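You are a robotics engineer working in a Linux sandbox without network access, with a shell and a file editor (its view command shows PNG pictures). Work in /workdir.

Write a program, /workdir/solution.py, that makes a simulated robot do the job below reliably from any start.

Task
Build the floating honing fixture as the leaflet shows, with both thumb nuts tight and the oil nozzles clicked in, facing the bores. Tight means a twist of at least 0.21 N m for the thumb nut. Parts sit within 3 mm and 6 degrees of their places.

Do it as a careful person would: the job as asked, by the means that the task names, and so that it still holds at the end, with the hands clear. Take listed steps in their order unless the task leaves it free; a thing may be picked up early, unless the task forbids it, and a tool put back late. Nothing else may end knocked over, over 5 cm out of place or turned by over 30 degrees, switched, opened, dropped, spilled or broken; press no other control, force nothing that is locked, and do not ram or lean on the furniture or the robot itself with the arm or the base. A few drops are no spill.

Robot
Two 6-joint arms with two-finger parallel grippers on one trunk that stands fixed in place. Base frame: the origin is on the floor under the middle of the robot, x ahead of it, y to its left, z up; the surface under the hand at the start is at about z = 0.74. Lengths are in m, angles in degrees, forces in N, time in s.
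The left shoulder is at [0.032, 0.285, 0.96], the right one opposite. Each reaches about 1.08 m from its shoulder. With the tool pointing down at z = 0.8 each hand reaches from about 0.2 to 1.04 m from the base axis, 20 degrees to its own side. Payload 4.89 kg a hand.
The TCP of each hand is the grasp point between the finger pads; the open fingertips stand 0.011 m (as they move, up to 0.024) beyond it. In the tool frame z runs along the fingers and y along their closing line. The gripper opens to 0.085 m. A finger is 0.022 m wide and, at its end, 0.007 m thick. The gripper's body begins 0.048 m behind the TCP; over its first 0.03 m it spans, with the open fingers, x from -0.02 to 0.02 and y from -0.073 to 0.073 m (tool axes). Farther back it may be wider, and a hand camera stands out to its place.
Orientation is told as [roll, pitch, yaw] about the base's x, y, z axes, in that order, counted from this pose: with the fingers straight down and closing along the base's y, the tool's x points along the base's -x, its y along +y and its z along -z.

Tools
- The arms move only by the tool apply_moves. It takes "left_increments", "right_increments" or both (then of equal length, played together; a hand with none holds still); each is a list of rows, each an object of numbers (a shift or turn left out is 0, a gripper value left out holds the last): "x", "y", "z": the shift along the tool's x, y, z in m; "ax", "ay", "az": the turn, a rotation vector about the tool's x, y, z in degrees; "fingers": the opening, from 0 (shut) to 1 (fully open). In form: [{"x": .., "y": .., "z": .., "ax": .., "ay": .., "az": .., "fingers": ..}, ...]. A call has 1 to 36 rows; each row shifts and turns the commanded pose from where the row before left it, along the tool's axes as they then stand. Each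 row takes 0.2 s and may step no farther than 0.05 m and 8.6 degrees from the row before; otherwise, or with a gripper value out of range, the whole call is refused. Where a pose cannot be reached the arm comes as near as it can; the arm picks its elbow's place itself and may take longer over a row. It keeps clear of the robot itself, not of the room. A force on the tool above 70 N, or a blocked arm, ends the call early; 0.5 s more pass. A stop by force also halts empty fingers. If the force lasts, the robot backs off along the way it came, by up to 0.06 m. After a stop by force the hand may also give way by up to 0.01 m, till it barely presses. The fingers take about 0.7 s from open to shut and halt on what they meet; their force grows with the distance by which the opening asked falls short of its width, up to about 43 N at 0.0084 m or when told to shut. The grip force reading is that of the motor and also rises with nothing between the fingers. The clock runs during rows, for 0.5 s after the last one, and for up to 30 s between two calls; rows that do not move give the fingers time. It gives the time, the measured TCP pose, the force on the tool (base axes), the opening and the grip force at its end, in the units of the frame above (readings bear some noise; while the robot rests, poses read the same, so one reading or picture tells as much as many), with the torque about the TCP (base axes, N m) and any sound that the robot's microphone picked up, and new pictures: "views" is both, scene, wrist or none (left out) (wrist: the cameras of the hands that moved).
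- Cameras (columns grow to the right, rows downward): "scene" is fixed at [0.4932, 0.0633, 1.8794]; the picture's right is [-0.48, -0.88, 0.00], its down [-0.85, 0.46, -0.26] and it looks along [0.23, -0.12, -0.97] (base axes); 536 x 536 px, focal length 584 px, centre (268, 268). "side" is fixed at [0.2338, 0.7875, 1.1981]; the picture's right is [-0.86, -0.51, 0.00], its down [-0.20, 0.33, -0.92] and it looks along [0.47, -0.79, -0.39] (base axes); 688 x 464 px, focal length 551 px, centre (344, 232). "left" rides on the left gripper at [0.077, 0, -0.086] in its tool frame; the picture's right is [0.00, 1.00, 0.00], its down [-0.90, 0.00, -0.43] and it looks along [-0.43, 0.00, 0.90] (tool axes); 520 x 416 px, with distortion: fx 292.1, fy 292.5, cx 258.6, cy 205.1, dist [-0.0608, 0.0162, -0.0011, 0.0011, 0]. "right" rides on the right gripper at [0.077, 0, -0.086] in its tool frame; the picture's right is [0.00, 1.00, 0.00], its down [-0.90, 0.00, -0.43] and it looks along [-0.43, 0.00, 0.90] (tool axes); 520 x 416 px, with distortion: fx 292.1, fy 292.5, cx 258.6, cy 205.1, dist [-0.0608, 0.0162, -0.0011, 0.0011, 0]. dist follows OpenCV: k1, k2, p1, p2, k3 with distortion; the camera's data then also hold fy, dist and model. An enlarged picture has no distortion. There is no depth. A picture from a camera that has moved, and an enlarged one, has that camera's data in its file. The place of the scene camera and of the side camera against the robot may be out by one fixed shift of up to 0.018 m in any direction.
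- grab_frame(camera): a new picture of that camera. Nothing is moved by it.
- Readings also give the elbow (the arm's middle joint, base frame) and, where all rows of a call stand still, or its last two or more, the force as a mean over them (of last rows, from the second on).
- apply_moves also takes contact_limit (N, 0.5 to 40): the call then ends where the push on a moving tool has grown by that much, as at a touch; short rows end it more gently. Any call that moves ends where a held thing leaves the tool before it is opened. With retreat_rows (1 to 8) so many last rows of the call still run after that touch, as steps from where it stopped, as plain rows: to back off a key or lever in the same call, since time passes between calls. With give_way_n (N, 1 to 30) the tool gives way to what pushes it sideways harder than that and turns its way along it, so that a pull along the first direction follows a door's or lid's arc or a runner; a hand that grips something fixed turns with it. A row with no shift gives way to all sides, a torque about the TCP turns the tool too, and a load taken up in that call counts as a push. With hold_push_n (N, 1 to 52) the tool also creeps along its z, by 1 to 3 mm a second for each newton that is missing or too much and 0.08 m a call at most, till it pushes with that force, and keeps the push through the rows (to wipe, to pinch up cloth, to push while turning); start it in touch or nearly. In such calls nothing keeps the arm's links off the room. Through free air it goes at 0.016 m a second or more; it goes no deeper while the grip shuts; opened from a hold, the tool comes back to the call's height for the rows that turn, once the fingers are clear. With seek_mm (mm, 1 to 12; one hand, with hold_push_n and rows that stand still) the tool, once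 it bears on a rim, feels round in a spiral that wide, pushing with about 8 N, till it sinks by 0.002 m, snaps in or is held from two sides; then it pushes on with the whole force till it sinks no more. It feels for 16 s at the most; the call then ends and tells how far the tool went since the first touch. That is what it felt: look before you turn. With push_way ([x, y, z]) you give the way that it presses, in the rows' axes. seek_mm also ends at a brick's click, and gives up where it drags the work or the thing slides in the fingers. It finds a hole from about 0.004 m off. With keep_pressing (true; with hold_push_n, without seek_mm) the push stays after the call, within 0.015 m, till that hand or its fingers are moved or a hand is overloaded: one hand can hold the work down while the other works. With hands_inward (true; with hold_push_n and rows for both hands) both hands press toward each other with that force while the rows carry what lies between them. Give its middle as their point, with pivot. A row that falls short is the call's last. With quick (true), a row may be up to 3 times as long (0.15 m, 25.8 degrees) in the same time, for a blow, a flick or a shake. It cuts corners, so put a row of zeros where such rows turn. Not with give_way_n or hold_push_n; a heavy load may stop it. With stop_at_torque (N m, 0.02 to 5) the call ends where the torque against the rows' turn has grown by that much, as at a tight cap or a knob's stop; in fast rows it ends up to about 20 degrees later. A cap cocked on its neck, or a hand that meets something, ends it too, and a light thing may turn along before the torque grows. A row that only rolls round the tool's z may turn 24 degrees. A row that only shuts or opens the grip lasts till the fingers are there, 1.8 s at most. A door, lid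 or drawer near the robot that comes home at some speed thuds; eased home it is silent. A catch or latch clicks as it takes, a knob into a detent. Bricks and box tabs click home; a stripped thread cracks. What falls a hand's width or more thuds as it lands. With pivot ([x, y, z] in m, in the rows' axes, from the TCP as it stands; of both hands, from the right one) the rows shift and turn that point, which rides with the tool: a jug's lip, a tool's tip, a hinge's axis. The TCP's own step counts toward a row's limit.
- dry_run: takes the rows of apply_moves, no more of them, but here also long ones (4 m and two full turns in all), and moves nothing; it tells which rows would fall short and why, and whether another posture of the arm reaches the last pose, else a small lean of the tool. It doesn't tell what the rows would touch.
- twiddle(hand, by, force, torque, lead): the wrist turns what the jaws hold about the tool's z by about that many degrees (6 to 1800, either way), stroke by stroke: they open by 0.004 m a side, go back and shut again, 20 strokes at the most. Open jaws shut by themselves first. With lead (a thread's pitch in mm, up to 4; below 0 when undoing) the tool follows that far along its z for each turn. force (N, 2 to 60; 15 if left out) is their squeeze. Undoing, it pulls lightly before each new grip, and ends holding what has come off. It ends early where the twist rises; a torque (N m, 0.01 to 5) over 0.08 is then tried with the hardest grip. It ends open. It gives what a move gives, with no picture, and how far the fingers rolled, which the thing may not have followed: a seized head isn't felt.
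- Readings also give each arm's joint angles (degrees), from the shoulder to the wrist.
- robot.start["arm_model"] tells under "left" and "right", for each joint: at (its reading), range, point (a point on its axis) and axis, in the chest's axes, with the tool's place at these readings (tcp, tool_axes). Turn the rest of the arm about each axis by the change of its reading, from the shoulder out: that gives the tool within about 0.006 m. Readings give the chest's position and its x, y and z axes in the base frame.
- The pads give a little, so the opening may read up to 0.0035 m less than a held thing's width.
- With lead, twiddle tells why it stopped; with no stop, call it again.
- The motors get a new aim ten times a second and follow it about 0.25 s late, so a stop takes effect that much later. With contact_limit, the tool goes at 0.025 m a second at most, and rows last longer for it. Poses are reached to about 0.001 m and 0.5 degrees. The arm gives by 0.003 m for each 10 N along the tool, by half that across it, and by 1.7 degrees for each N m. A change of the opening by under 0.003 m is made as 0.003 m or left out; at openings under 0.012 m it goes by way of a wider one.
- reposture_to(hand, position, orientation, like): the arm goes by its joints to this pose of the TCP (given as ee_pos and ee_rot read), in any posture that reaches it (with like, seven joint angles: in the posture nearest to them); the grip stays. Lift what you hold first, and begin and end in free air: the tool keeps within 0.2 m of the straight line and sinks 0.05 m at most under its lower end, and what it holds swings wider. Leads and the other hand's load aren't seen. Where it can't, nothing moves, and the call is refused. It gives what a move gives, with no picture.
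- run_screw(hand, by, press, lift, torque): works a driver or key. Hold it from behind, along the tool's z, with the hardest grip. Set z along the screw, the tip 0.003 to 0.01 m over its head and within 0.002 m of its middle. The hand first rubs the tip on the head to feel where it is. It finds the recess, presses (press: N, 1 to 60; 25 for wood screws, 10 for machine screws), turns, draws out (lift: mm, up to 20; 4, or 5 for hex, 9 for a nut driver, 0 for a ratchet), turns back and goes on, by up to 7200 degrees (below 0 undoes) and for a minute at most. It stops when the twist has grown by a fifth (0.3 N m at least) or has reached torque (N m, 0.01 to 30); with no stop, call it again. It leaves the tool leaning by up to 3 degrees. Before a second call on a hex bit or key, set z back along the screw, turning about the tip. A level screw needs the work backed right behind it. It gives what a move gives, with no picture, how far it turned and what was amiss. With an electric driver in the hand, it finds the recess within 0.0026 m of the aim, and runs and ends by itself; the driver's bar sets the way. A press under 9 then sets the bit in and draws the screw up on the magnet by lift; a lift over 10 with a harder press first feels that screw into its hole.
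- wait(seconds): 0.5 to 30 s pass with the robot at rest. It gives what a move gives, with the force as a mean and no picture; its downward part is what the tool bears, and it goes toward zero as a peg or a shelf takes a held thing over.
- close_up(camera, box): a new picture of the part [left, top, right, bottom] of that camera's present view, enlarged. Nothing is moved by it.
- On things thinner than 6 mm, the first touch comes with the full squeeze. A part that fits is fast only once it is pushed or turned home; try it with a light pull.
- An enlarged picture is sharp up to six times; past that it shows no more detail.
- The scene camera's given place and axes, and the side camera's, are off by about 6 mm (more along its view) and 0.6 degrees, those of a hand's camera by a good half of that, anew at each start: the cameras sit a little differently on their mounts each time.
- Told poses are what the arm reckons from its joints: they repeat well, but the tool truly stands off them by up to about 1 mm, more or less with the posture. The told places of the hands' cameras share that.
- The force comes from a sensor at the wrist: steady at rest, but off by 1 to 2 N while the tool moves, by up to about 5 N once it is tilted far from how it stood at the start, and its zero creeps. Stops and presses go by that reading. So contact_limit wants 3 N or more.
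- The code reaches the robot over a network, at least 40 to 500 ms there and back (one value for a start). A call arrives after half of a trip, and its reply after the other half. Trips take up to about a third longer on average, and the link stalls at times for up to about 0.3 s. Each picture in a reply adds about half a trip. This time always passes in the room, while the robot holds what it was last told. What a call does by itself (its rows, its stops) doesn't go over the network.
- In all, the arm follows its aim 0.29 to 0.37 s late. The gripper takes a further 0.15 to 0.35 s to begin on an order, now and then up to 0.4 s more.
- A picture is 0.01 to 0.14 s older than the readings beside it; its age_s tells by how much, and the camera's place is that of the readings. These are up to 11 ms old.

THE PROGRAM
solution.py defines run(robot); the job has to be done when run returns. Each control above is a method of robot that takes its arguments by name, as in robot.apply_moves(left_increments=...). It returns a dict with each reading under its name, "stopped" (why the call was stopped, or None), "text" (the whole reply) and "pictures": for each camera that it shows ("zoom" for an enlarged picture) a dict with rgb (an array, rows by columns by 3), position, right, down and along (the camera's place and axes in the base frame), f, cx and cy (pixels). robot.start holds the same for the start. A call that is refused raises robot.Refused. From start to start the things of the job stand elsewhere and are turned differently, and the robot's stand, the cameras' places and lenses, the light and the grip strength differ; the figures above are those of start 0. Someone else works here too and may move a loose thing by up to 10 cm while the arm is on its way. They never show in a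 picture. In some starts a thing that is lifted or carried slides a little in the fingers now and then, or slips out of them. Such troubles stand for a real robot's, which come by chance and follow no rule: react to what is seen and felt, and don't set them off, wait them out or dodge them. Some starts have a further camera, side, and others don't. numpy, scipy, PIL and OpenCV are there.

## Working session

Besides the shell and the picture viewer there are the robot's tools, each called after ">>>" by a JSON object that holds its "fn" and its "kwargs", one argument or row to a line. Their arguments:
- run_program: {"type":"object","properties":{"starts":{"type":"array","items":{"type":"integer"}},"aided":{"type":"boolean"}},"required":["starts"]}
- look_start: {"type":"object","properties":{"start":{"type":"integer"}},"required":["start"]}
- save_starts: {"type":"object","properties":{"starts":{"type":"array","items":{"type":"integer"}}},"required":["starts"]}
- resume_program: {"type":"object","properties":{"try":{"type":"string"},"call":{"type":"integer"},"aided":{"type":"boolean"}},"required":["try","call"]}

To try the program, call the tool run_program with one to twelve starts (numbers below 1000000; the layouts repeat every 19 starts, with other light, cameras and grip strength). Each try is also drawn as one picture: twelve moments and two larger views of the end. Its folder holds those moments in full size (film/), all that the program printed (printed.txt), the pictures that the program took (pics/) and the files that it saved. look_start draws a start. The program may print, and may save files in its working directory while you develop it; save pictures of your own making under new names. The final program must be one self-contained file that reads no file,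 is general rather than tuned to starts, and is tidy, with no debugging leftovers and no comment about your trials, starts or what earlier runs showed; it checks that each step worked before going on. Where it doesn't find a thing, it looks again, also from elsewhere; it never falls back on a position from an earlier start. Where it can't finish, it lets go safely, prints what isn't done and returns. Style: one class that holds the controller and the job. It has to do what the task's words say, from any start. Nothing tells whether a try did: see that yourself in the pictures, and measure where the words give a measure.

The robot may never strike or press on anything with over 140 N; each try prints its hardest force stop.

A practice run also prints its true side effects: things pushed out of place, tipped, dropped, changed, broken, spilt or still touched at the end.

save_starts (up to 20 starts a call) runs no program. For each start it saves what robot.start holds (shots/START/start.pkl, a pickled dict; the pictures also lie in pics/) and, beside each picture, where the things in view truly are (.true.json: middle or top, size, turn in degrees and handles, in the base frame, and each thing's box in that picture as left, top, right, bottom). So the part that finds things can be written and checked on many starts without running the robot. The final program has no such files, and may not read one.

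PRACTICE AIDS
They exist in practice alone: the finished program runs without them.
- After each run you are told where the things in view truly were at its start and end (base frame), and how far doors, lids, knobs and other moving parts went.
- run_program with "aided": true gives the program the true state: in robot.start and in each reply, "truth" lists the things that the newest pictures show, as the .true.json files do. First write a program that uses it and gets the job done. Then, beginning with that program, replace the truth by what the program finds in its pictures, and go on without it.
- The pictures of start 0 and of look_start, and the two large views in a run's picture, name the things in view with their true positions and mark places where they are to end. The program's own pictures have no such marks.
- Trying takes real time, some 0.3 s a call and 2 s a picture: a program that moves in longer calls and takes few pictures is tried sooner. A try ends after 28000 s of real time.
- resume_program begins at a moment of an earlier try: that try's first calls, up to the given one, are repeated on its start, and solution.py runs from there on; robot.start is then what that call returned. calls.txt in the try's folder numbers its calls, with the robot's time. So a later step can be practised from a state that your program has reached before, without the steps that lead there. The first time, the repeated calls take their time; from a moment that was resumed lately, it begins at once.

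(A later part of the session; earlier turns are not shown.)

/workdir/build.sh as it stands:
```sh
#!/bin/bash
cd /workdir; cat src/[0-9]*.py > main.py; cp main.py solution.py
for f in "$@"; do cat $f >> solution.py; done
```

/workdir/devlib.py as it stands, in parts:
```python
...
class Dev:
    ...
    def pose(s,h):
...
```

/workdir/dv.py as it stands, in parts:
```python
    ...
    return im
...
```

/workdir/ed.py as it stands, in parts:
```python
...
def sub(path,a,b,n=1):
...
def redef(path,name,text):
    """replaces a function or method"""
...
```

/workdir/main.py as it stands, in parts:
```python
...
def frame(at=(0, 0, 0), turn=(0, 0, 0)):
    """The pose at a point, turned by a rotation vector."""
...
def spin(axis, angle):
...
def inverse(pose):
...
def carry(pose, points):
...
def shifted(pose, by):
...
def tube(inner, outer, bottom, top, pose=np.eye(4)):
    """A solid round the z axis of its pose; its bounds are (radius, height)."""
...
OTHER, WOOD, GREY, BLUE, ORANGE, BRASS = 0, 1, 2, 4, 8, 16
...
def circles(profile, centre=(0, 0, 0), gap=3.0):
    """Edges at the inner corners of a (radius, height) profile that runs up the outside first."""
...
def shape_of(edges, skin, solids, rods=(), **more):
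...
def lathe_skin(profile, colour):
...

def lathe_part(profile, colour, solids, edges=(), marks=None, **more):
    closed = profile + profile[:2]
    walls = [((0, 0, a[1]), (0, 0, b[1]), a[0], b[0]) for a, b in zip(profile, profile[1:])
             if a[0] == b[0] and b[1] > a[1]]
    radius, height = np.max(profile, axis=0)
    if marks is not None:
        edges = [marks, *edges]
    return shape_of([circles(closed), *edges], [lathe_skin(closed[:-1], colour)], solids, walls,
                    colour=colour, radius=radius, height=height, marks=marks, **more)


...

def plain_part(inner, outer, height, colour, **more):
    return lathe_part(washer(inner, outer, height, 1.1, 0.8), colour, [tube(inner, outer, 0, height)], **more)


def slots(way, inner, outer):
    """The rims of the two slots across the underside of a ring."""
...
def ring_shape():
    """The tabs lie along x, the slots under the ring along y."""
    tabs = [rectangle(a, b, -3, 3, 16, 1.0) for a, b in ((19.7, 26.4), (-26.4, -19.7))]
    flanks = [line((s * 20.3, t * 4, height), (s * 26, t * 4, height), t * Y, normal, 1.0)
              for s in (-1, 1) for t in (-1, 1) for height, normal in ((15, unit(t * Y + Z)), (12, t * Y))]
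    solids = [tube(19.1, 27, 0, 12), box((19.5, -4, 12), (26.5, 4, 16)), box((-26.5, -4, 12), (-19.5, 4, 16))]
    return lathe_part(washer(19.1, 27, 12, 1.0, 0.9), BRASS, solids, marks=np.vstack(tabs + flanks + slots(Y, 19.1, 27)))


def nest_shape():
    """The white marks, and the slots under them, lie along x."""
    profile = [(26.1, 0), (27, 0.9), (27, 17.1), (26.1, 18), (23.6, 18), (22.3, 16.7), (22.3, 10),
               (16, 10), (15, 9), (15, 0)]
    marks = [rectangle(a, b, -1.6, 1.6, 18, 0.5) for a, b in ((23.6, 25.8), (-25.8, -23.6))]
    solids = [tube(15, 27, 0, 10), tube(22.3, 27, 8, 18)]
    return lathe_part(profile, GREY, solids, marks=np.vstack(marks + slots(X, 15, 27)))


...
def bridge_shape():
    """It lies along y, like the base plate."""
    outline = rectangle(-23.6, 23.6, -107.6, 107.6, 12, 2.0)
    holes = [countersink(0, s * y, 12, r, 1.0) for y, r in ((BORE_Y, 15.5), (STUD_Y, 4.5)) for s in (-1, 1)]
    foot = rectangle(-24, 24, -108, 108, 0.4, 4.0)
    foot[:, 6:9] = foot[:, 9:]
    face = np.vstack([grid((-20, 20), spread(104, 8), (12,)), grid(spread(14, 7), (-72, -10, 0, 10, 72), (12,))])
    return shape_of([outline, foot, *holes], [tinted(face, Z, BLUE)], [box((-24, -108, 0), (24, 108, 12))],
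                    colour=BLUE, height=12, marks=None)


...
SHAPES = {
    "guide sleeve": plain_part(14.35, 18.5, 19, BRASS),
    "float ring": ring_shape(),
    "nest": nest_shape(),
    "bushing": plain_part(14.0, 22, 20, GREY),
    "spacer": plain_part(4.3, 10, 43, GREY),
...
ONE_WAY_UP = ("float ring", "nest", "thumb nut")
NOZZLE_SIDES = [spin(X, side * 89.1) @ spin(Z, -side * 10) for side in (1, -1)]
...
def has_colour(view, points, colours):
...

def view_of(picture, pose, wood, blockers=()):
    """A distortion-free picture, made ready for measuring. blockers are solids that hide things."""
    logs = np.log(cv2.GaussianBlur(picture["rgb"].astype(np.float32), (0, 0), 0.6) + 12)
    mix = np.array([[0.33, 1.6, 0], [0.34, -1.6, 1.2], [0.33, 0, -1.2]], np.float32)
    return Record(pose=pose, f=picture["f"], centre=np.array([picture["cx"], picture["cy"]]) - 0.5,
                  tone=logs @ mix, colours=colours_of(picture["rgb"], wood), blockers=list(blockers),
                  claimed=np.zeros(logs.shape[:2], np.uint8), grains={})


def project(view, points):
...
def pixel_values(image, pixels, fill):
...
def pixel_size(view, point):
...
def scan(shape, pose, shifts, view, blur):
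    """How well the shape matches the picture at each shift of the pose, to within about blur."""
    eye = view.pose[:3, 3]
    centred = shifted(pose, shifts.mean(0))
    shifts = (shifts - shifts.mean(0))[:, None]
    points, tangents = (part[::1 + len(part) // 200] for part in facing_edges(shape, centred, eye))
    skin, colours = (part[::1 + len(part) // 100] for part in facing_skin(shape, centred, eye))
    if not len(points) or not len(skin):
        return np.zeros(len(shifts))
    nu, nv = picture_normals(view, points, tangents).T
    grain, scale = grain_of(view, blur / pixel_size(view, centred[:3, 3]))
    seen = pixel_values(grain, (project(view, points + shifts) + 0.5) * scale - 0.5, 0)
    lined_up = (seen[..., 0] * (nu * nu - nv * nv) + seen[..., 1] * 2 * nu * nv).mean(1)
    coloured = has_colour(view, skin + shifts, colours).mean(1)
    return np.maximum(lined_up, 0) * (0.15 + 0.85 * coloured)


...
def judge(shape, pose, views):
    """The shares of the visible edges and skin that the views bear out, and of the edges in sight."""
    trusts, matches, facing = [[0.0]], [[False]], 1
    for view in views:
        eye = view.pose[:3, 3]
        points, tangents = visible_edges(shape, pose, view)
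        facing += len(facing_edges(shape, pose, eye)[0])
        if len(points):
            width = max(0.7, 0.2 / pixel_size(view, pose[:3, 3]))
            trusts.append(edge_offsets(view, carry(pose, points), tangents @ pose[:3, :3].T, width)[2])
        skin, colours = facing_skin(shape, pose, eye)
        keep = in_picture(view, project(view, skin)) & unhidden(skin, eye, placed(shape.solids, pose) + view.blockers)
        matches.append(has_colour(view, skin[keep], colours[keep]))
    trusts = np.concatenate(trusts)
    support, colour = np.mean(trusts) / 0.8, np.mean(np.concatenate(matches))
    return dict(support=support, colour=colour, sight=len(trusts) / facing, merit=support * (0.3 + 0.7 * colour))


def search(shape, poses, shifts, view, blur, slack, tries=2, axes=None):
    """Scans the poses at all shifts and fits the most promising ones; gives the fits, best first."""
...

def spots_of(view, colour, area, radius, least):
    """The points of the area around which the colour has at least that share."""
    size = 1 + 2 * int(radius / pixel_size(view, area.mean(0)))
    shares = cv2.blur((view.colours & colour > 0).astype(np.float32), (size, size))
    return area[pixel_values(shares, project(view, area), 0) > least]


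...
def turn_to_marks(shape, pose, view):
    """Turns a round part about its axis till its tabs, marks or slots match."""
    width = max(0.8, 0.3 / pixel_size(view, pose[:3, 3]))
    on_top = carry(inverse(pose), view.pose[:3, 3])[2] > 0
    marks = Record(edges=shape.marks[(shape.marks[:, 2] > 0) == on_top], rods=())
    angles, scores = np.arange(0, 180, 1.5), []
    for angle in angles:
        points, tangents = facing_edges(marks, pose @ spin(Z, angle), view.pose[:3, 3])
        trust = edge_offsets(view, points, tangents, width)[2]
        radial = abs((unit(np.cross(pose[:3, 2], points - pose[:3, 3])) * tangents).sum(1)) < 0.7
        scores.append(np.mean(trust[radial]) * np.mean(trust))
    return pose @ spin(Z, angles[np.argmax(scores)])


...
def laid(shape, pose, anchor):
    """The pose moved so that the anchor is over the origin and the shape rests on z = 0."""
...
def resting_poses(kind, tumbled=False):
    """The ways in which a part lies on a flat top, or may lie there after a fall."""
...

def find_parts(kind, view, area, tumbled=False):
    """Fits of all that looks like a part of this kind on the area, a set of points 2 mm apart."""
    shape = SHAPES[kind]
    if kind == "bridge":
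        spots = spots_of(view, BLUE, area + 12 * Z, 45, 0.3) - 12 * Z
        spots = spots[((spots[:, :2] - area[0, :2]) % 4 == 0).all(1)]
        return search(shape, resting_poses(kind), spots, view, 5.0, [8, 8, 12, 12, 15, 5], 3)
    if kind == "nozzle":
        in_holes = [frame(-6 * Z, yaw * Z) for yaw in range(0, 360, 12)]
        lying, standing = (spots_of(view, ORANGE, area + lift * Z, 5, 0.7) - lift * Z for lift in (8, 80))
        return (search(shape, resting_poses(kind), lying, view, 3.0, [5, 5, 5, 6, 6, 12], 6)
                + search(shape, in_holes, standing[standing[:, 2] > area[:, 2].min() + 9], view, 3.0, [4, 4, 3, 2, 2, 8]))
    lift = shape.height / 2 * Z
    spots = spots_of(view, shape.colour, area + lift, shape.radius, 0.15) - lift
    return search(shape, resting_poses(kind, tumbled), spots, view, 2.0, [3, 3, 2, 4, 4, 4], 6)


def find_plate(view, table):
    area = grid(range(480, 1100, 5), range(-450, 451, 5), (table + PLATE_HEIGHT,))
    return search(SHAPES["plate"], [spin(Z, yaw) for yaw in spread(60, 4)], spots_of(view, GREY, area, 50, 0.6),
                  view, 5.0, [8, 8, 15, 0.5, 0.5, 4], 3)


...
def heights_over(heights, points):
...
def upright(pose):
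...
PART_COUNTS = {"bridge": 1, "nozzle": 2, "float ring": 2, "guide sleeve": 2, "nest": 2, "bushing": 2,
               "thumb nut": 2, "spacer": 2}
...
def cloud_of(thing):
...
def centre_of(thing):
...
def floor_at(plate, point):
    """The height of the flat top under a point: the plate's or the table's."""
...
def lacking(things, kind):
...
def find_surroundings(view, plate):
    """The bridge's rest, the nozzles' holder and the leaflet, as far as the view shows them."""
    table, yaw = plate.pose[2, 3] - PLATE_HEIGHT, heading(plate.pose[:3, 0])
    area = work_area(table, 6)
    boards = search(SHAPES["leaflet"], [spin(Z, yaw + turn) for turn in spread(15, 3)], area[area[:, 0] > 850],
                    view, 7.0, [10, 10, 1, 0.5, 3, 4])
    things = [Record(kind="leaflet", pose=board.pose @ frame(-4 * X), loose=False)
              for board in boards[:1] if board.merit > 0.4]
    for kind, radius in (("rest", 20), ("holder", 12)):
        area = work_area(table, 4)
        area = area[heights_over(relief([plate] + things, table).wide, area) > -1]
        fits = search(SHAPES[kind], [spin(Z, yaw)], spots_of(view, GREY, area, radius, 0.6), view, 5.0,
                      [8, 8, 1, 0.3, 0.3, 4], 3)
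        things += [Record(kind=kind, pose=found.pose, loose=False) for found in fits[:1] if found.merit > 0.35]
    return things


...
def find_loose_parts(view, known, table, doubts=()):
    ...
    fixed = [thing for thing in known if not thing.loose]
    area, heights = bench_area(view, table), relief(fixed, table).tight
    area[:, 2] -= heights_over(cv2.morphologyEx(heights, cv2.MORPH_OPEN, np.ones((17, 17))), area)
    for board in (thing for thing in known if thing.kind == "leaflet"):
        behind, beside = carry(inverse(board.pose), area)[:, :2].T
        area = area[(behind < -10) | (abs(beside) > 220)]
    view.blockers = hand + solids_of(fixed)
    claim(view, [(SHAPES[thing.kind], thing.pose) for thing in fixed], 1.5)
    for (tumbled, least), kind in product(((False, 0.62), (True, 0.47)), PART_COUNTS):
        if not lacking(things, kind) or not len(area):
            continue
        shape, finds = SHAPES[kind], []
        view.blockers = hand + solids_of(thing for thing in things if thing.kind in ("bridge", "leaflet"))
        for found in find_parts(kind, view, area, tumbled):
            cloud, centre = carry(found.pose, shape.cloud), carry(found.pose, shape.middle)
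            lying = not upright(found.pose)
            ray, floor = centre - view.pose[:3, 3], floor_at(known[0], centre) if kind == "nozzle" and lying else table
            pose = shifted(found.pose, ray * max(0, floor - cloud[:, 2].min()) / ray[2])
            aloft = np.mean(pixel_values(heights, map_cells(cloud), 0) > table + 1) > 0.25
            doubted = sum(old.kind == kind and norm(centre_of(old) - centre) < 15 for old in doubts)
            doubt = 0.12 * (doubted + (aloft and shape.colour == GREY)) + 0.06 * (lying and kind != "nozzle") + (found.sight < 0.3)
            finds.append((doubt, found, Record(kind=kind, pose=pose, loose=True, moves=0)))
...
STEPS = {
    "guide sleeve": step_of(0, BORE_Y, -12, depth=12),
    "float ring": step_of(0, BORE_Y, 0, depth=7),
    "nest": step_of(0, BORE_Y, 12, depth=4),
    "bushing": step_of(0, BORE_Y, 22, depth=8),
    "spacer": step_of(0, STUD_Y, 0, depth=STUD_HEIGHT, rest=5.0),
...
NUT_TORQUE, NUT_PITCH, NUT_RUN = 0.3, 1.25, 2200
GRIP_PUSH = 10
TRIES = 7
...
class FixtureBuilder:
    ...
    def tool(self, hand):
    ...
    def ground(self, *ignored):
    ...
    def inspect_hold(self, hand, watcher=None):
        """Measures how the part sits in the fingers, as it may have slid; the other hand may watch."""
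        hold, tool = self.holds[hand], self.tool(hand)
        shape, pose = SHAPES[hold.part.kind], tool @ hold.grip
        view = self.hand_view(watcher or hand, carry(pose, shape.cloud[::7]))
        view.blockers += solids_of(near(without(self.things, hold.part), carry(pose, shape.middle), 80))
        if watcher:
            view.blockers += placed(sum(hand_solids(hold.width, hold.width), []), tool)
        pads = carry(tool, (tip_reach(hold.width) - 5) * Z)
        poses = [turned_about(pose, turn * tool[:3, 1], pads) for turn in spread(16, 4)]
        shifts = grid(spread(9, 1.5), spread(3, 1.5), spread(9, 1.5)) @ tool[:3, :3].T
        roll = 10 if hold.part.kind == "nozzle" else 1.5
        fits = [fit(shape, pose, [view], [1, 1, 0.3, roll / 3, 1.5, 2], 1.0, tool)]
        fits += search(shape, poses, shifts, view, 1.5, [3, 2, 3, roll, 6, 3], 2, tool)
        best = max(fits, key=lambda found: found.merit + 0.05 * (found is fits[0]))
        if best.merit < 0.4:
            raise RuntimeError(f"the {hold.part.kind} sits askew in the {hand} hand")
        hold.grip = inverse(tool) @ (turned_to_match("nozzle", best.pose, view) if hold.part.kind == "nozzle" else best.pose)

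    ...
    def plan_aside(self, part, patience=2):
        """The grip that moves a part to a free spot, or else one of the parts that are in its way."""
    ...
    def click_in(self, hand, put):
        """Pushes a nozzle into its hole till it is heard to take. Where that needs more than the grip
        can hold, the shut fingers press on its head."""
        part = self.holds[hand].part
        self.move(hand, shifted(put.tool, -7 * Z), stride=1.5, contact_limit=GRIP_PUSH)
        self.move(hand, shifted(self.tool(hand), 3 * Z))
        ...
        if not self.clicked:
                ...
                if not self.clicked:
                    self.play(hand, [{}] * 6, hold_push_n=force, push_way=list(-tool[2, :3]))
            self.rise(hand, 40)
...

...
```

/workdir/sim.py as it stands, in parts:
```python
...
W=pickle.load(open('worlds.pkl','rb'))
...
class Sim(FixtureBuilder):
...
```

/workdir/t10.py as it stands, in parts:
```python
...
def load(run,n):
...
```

View /workdir/v/m1.png

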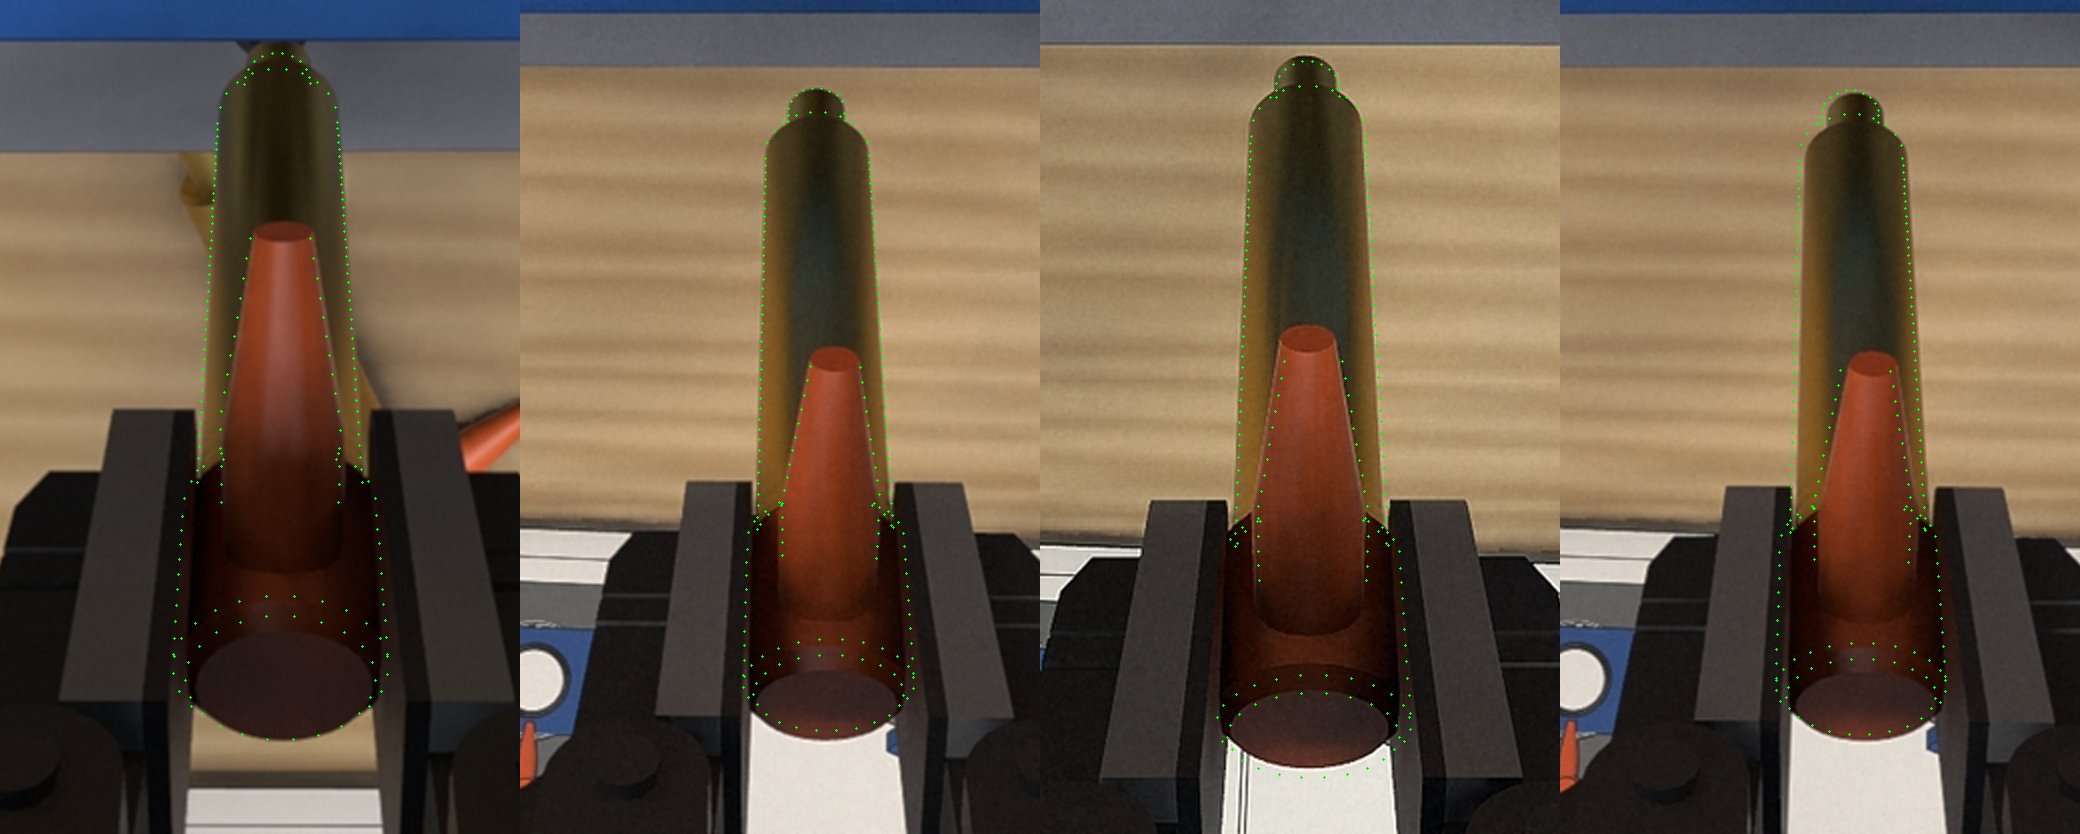

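```bash
cd /workdir && cat > e2.py <<'EOF'
from ed import *
sub(J,'''        best = max(fits, key=lambda found: found.merit + 0.05 * (found is fits[0]))
        if best.merit < 0.4:''','''        best = max(fits, key=lambda found: found.support + 0.1 * found.colour + 0.05 * (found is fits[0]))
        if best.support < 0.45:''')
sub(J,'GRIP_PUSH = 10','GRIP_PUSH = 30')
sub(J,'shifted(put.tool, -7 * Z), stride=1.5','shifted(put.tool, -9 * Z), stride=1.5')
sub(J,'push_way=list(-tool[2, :3])','push_way=(-tool[2, :3]).tolist()')
EOF
python3 e2.py; ./build.sh; grep -h -B6 "left the tool" runs/0*/log.txt | grep "GRASP\|left the tool\|hold" | cut -c1-175; grep -h "hold " runs/01[045]*/log.txt | grep -v nozzle | awk '{print}' | python3 -c "
import sys,re,numpy as np
for l in sys.stdin:
    m=re.search(r'shift \[(.*?)\] \[(.*?)\] sup=(\S+) col=(\S+)',l); a=np.array(m[1].split(),float); b=np.array(m[2].split(),float)
    if abs(a).max()>1.5 or abs(b).max()>2 or float(m[3])<.6 or float(m[4])<.6: print(l.strip())
"
```

```text
[42 94s] GRASP left guide sleeve (0, 13.3, 0) cost 1.2 open 50.6
[49 110s]   ~ apply_moves {} [0.7687, 0.1866, 0.8847] F [0.4, 0.3, -0.5] T [-0.04, 0.06, -0.02] op 0.0012 left joints allow a turn about the tool's z of: [220.0, -120.0] | hea
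[82 164s] GRASP left guide sleeve (0, 13.3, 0, 0) cost 2.4 open 51.0
[87 173s]   ~ apply_moves {} [0.9047, 0.1304, 0.8005] F [0.3, -0.1, -0.7] T [0.01, 0.06, -0.02] op 0.0 stopped in row 2 (left hand): the held thing left the tool; the commande
[85 160s] GRASP right float ring (0, 2, 60, 0) cost 0.5 open 68.0
[91 173s]   ~ apply_moves {} [0.7742, -0.0344, 0.812] F [0.3, 0.3, -0.4] T [-0.06, 0.05, 0.01] op 0.0 stopped in row 8 (right hand): the held thing left the tool; the commande
[128 228s] GRASP left float ring (40, 2, 75, 0) cost 8.0 open 68.0
[134 239s]   ~ apply_moves {} [0.9131, 0.2479, 0.8581] F [-0.2, 1.0, -3.1] T [-0.31, -0.19, -0.08] op 0.0 stopped in row 7 (left hand): the held thing left the tool; the comma
[246 464s] GRASP left nest (0, 3, 135, 0) cost 0.2 open 68.0
[251 475s]   ~ apply_moves {} [0.8611, 0.3696, 0.7874] F [0.1, -0.9, 0.5] T [0.12, 0.01, -0.02] op 0.0409 stopped in row 2 (left hand): the held thing left the tool; the comma
[582 1496s] GRASP left nozzle ('stem', 0, 38, 0, 0) cost 0.2 open 28
[588 1506s] hold nozzle shift [-0.2 -0.1  1. ] [ 3.7 -0.2 -0. ] sup=0.76 col=0.98 sig=0.81 mer=0.75
[589 1510s]   ~ apply_moves {} [0.6882, 0.0179, 0.8211] F [0.1, -0.6, 0.5] T [0.11, 0.02, -0.04] op 0.0 stopped in row 9 (left hand): the held thing left the tool; the command
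[171 298s] GRASP left nest (0, 3, 45, 0) cost 0.0 open 68.0
[177 308s]   ~ apply_moves {} [0.8692, 0.4317, 0.7891] F [0.1, -0.4, 0.6] T [0.04, 0.01, 0.0] op 0.0182 stopped in row 1 (left hand): the held thing left the tool; the command
[446 1138s] GRASP left nozzle ('stem', 0, 38, 180, 0) cost 0.8 open 28
[453 1148s] hold nozzle shift [0. 0. 0.] [0. 0. 0.] sup=0.17 col=0.42 sig=0.94 mer=0.10
[454 1150s]   ~ apply_moves {} [0.687, -0.0436, 0.7908] F [-0.5, -0.8, 0.5] T [0.12, -0.08, -0.03] op 0.0 stopped in row 1 (left hand): the held thing left the tool; the comma
[468 1169s] GRASP left nozzle ('stem', 0, 38, 180, 0) cost 0.4 open 28
[474 1179s] hold nozzle shift [-0.9  0.1 -0.1] [-0.6 -0.2 -0. ] sup=0.62 col=0.97 sig=0.94 mer=0.61
[475 1181s]   ~ apply_moves {} [0.6564, -0.0037, 0.8404] F [-0.1, -1.1, 0.8] T [0.2, -0.07, -0.05] op 0.0 stopped in row 5 (left hand): the held thing left the tool; the comma
[96 192s] GRASP left guide sleeve (40, 13.3, 0, 0) cost 8.0 open 51.0
[111 227s] GRASP right guide sleeve (0, 13.3, 0, 0) cost 1.1 open 51.0
[116 236s]   ~ apply_moves {} [0.6126, 0.1604, 0.8013] F [0.0, 0.0, -0.5] T [-0.02, 0.0, -0.03] op 0.026 stopped in row 2 (right hand): the held thing left the tool; the comma
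[541 1392s] GRASP right nozzle ('stem', 0, 38, 180, 0) cost 0.7 open 28
[547 1404s] hold nozzle shift [ 0.1  0.3 -0.1] [ 1.1 -0.4 -0.3] sup=0.68 col=0.89 sig=0.94 mer=0.63
[548 1408s]   ~ apply_moves {} [0.658, 0.0018, 0.8203] F [-0.3, 0.3, -0.9] T [0.0, -0.06, -0.03] op 0.0 stopped in row 13 (right hand): the held thing left the tool; the comma
[562 1430s] GRASP left nozzle ('stem', 0, 38, 180, 0) cost 0.1 open 28
[568 1440s] hold nozzle shift [-0.1 -0.4 -0.4] [ 1.8 -0.2  0.4] sup=0.67 col=0.99 sig=0.94 mer=0.67
[569 1443s]   ~ apply_moves {} [0.6417, 0.017, 0.8313] F [0.5, -1.0, 0.9] T [0.18, 0.05, -0.1] op 0.0 heard: thud | stopped in row 7 (left hand): the held thing left the tool;
[119 210s] hold guide sleeve shift [-2.5  0.2 -0.4] [-0.2 -7.9 -0.4] sup=0.93 col=0.96 sig=0.99 mer=0.91
[121 220s] hold float ring shift [-0.9  0.6 -0.9] [-0.1 -0.5 -3.4] sup=0.86 col=0.95 sig=0.96 mer=0.83
[319 570s] hold thumb nut shift [-1.6 -0.2  1.9] [-0.1 -5.5  0.1] sup=0.88 col=0.98 sig=0.80 mer=0.86
[189 377s] hold nest shift [ 1.  -0.5  1.3] [ 0.2  0.7 -3.6] sup=0.77 col=0.98 sig=0.95 mer=0.76
[358 680s] hold spacer shift [ 0.6 -0.2  0.2] [ 0.3 -0.   2.2] sup=0.91 col=0.96 sig=0.93 mer=0.88
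[396 752s] hold thumb nut shift [ 0.2 -0.7  4.6] [ 0.2  1.2 -0.1] sup=0.93 col=0.98 sig=0.80 mer=0.92
[56 118s] hold guide sleeve shift [-1.7 -0.8 -0.1] [ 0.2 -0.1 -0. ] sup=0.88 col=0.96 sig=0.96 mer=0.86
[135 240s] hold float ring shift [-1.8  0.3 -0.7] [-0.2 -0.5  0.1] sup=0.84 col=0.95 sig=0.97 mer=0.81
[283 474s] hold spacer shift [ 0.3 -0.8 -0.3] [-0.6  0.5  3.7] sup=0.88 col=0.96 sig=0.82 mer=0.85
[333 556s] hold thumb nut shift [ 0.4 -1.7  0.3] [-0.4  0.9  0. ] sup=0.93 col=0.98 sig=0.78 mer=0.92
[373 807s] hold thumb nut shift [-0.  -1.9  0.3] [ 0.1  1.  -0. ] sup=0.85 col=0.98 sig=0.73 mer=0.84
```

```bash
cd /workdir && cat > t21.py <<'EOF'
# dead zones for dropped parts around the fixture
from sim import *
import random
def staged(st,kind):
    j=Sim(W[st],st); j.things=[t for t in j.things if not t.loose]
    for k in STEPS:
        if k==kind: break
        for pl in STEPS[k].places: j.things.append(Record(kind=k,pose=j.plate.pose@pl,loose=False,place=pl))
    return j
def drop(j,kind,rng,reach=150):
    g=j.ground().tight
    while True:
        lying=rng.random()<.4
        P=resting_poses(kind,True); p=P[rng.integers(len(P))] if lying or kind=='nozzle' else spin(Z,rng.uniform(0,360))@P[0]
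        c=carry(j.plate.pose,(rng.uniform(-45-reach*.5,70+reach*.7),rng.uniform(-125-reach*.5,125+reach*.5),0))
        c[2]=floor_at(j.plate,c); p=shifted(p,c); t=Record(kind=kind,pose=p,loose=True,moves=0)
        if heights_over(g,cloud_of(t)).min()>-.5 and floor_at(j.plate,centre_of(t))==c[2]: return t
if __name__=='__main__':
    ck=pickle.load(open('runs/014_start63/ck432.pkl','rb')); Sim.SH=ck['shoulders']; print(Sim.SH)
    rng=np.random.default_rng(1)
    print({s:W[s][0].pose[:2,3].round().tolist() for s in W})
    for kind in STEPS:
        if kind=='bridge': continue
        bad=[]; n=0
        for st in range(19,38,2):
            j=staged(st,kind)
            for i in range(8):
                t=drop(j,kind,rng); j.things.append(t); n+=1
                if not j.plan_aside(t): bad.append((*carry(inverse(j.plate.pose),centre_of(t))[:2].round().astype(int).tolist(),int(centre_of(t)[0]),'U' if upright(t.pose) else 'L'))
                j.things.pop()
        print(kind,len(bad),'of',n,bad,flush=True)
EOF
time python3 t21.py
```

```text
{'left': array([ 59.83, 420.02, 960.  ]), 'right': array([  60.17, -419.98,  960.  ])}
{19: [808.0, -43.0], 20: [814.0, -48.0], 21: [799.0, 97.0], 22: [813.0, 91.0], 23: [806.0, 95.0], 24: [817.0, 90.0], 25: [867.0, 54.0], 26: [808.0, 105.0], 27: [824.0, 7.0], 28: [802.0, -10.0], 29: [801.0, -4.0], 30: [811.0, -4.0], 31: [810.0, 49.0], 32: [812.0, -106.0], 33: [810.0, 9.0], 34: [799.0, -7.0], 35: [817.0, 4.0], 36: [872.0, -103.0], 37: [811.0, -53.0]}
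guide sleeve 4 of 80 [(172, 103, 1037, 'L'), (161, -138, 985, 'L'), (21, 56, 836, 'L'), (31, -96, 842, 'L')]
float ring 2 of 80 [(-74, 103, 732, 'L'), (159, 122, 983, 'L')]
nest 1 of 80 [(164, 17, 963, 'L')]
bushing 7 of 80 [(49, -18, 856, 'L'), (31, -108, 836, 'L'), (168, -72, 1034, 'L'), (150, -137, 1017, 'L'), (61, -57, 861, 'L'), (166, 123, 981, 'L'), (53, -28, 864, 'L')]
spacer 4 of 80 [(-28, 83, 779, 'L'), (16, 73, 815, 'U'), (-64, -92, 734, 'L'), (44, 5, 853, 'L')]
thumb nut 8 of 80 [(49, -57, 857, 'L'), (92, 52, 898, 'L'), (-24, -147, 780, 'L'), (-45, 38, 821, 'L'), (105, 172, 929, 'L'), (92, 22, 901, 'L'), (-21, 154, 794, 'L'), (-91, -36, 719, 'L')]
nozzle 4 of 80 [(157, -129, 1024, 'L'), (-21, -134, 845, 'L'), (65, -52, 882, 'L'), (-51, 116, 760, 'L')]
real	2m5.206s
user	3m2.968s
sys	0m5.432s
```

```bash
cd /workdir && cat > e3.py <<'EOF'
from ed import *
# --- shapes: a plain twin without marks
sub(S,'''    if marks is not None:
        edges = [marks, *edges]
    return shape_of([circles(closed), *edges], [lathe_skin(closed[:-1], colour)], solids, walls,
                    colour=colour, radius=radius, height=height, marks=marks, **more)
''','''    return shape_of([circles(closed), *marks], [lathe_skin(closed[:-1], colour)], solids, walls,
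                    colour=colour, radius=radius, height=height, marks=marks)


def unmarked(shape):
    """A round part without the edges that depend on how it is turned."""
    marks = sum(map(len, getattr(shape, "marks", ())))
    return Record(**{**vars(shape), "edges": shape.edges[:len(shape.edges) - marks]})
''')
sub(S,'def lathe_part(profile, colour, solids, edges=(), marks=None, **more):','def lathe_part(profile, colour, solids, marks=()):')
sub(S,'def plain_part(inner, outer, height, colour, **more):','def plain_part(inner, outer, height, colour):')
sub(S,'[tube(inner, outer, 0, height)], **more)','[tube(inner, outer, 0, height)])')
sub(S,'marks=np.vstack(tabs + flanks + slots(Y, 19.1, 27))','tabs + flanks + slots(Y, 19.1, 27)')
sub(S,'marks=np.vstack(marks + slots(X, 15, 27))','marks + slots(X, 15, 27)')
sub(S,'colour=BLUE, height=12, marks=None)','colour=BLUE, height=12)')
sub(V,'''    marks = Record(edges=shape.marks[(shape.marks[:, 2] > 0) == on_top], rods=())''',
      '''    marks = Record(edges=np.vstack([mark for mark in shape.marks if (mark[0, 2] > 0) == on_top]), rods=())''')
# --- brass may mirror the wood
sub(V,'''def view_of(''','''def colour_match(view, points, colours):
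    """Like has_colour, but brass that shines in the colour of the wood counts for something."""
    seen = pixel_values(view.colours, project(view, points), OTHER)
    return np.maximum(seen & colours > 0, 0.4 * ((seen == WOOD) & (colours == BRASS)))


def view_of(''')
sub(V,'coloured = has_colour(view, skin + shifts, colours).mean(1)','coloured = colour_match(view, skin + shifts, colours).mean(1)')
sub(V,'matches.append(has_colour(view, skin[keep], colours[keep]))','matches.append(colour_match(view, skin[keep], colours[keep]))')
redef(V,'resting_poses','''
def resting_poses(kind, manner):
    """The ways in which a part is on a flat top: "standing" as it is laid out, "lying" on any of
    its sides, or "leaning" on something."""
    shape = SHAPES[kind]
    if kind == "nozzle":
        pitches, step = ((-35, -15, 15, 35), 9) if manner == "leaning" else ((0,), 6)
        return [laid(shape, spin(Z, yaw) @ spin(X, pitch) @ side, 83 * Z)
                for side, pitch, yaw in product(NOZZLE_SIDES, pitches, range(0, 360, step))]
    if kind == "bridge":
        leans = [(8, 0, 0), (16, 0, 0), (0, 25, 0)] if manner == "leaning" else [(0, 0, 0)]
        poses = [spin(Z, yaw) @ frame(turn=lean) for lean in leans for yaw in range(0, 360 if any(lean) else 180, 4)]
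    else:
        tilts = {"standing": (0,), "lying": (0, 90, 180), "leaning": (17, 34, 51, 70, 110, 135, 160)}[manner]
        poses = [spin(Z, yaw) @ spin(X, tilt) for tilt in tilts if tilt <= 90 or kind in ONE_WAY_UP
                 for yaw in np.linspace(0, 360, 1 + int(25 * np.sin(np.radians(tilt))), endpoint=False)]
    return [laid(shape, pose, shape.middle) for pose in poses]
''')
redef(V,'find_parts','''
def find_parts(kind, view, area, manner):
    """Fits of all that looks like a part of this kind on the area, a set of points 2 mm apart."""
    shape, poses = unmarked(SHAPES[kind]), resting_poses(kind, manner)
    if kind == "bridge" or manner == "leaning":
        area = area[((area[:, :2] - area[0, :2]) % 4 == 0).all(1)]
    if kind == "bridge":
        return search(shape, poses, spots_of(view, BLUE, area, 12, 45, 0.3), view, 5.0, [8, 8, 12, 12, 15, 5], 3)
    if kind == "nozzle":
        fits = search(shape, poses, spots_of(view, ORANGE, area, 8, 5, 0.7), view, 3.0, [5, 5, 5, 6, 6, 12], 6)
        in_holes = [frame(-6 * Z, yaw * Z) for yaw in range(0, 360, 12)]
        spots = spots_of(view, ORANGE, area[area[:, 2] > area[:, 2].min() + 9], 80, 5, 0.7)
        return fits + search(shape, in_holes, spots, view, 3.0, [4, 4, 3, 2, 2, 8])
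    spots = spots_of(view, shape.colour, area, shape.height / 2, shape.radius, 0.15 if manner == "standing" else 0.06)
    blur, slack = (3.0, [4, 4, 3, 9, 9, 4]) if manner == "leaning" else (2.0, [3, 3, 2, 4, 4, 4])
    return search(shape, poses, spots, view, blur, slack, 6)
''')
redef(V,'spots_of','''
def spots_of(view, colour, area, lift, radius, least):
    """The points of the area over which, at that lift, the colour has at least that share."""
    if not len(area):
        return area
    size = 1 + 2 * int(radius / pixel_size(view, area.mean(0)))
    shares = cv2.blur((view.colours & colour > 0).astype(np.float32), (size, size))
    return area[pixel_values(shares, project(view, area + lift * Z), 0) > least]
''')
sub(V,'spots_of(view, GREY, area, 50, 0.6)','spots_of(view, GREY, area, 0, 50, 0.6)')
sub(P,'spots_of(view, GREY, area, radius, 0.6)','spots_of(view, GREY, area, 0, radius, 0.6)')
sub(P,'''    for (tumbled, least), kind in product(((False, 0.62), (True, 0.47)), PART_COUNTS):
        if not lacking(things, kind) or not len(area):
            continue
        shape, finds = SHAPES[kind], []
''','''    for (manner, least), kind in product((("standing", 0.62), ("lying", 0.52), ("leaning", 0.47)), PART_COUNTS):
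        if not lacking(things, kind) or not len(area):
            continue
        shape, finds = unmarked(SHAPES[kind]), []
''')
sub(P,'find_parts(kind, view, area, tumbled)','find_parts(kind, view, area, manner)')
EOF
python3 e3.py; ./build.sh; python3 -c "
from main import *
for k in PART_COUNTS: print(k,[len(resting_poses(k,m)) for m in ('standing','lying','leaning')])
print(NOZZLE_SIDES[0].round(2))"
(python3 t17.py 0 > o0.txt &  python3 t17.py 1 > o1.txt; wait); cat o0.txt o1.txt | cut -c1-220
```

```text
bridge [45, 45, 270]
nozzle [120, 120, 320]
float ring [1, 28, 117]
guide sleeve [1, 27, 66]
nest [1, 28, 117]
bushing [1, 27, 66]
thumb nut [1, 28, 117]
spacer [1, 27, 66]
[[ 0.98  0.17  0.    0.  ]
 [-0.    0.02 -1.    0.  ]
 [-0.17  0.98  0.02  0.  ]
 [ 0.    0.    0.    1.  ]]
19 8s 4 lack {} low [] PH []
21 12s 4 lack {'float ring': 1} low [] PH []
23 8s 4 lack {} low [] PH []
25 9s 4 lack {'float ring': 1} low [] PH []
27 8s 4 lack {} low [] PH []
29 9s 4 lack {'float ring': 1} low [] PH []
31 8s 4 lack {} low [] PH []
33 8s 4 lack {} low [] PH []
35 8s 4 lack {} low [] PH []
37 10s 4 lack {'float ring': 1} low [('guide sleeve', 0.54)] PH []
43 8s 4 lack {} low [] PH []
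20 8s 4 lack {} low [] PH []
22 8s 4 lack {} low [] PH []
24 7s 4 lack {} low [] PH []
26 7s 4 lack {} low [] PH []
28 8s 4 lack {} low [] PH []
30 8s 4 lack {} low [] PH []
32 8s 4 lack {} low [] PH []
34 8s 4 lack {} low [] PH []
36 8s 4 lack {} low [] PH []
42 9s 4 lack {} low [] PH []
55 17s 4 lack {} low [('spacer', 0.55)] PH []Traceback (most recent call last):
  File "/workdir/t17.py", line 27, in <module>
    for i,(s,get) in enumerate(firsts()):
                     ~~~~~~~~~^^^^^^^^^^
  File "/workdir/t17.py", line 10, in firsts
    M=mosaics(r)
  File "/workdir/t14.py", line 7, in mosaics
    sc=pic(run,0,'scene'); N=[]
  File "/workdir/t14.py", line 4, in pic
    p=json.load(open(f'runs/{run}/pics/{n:03d}_{name}.json')); p['rgb']=cv2.imread(f'runs/{run}/pics/{n:03d}_{name}.png')[:,:,::-1].copy(); return p
                ~~~~^^^^^^^^^^^^^^^^^^^^^^^^^^^^^^^^^^^^^^^^
FileNotFoundError: [Errno 2] No such file or directory: 'runs/011_start43/pics/000_scene.json'
Traceback (most recent call last):
  File "/workdir/t17.py", line 27, in <module>
    for i,(s,get) in enumerate(firsts()):
                     ~~~~~~~~~^^^^^^^^^^
  File "/workdir/t17.py", line 10, in firsts
    M=mosaics(r)
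  File "/workdir/t14.py", line 7, in mosaics
    sc=pic(run,0,'scene'); N=[]
  File "/workdir/t14.py", line 4, in pic
    p=json.load(open(f'runs/{run}/pics/{n:03d}_{name}.json')); p['rgb']=cv2.imread(f'runs/{run}/pics/{n:03d}_{name}.png')[:,:,::-1].copy(); return p
                ~~~~^^^^^^^^^^^^^^^^^^^^^^^^^^^^^^^^^^^^^^^^
FileNotFoundError: [Errno 2] No such file or directory: 'runs/011_start43/pics/000_scene.json'
```

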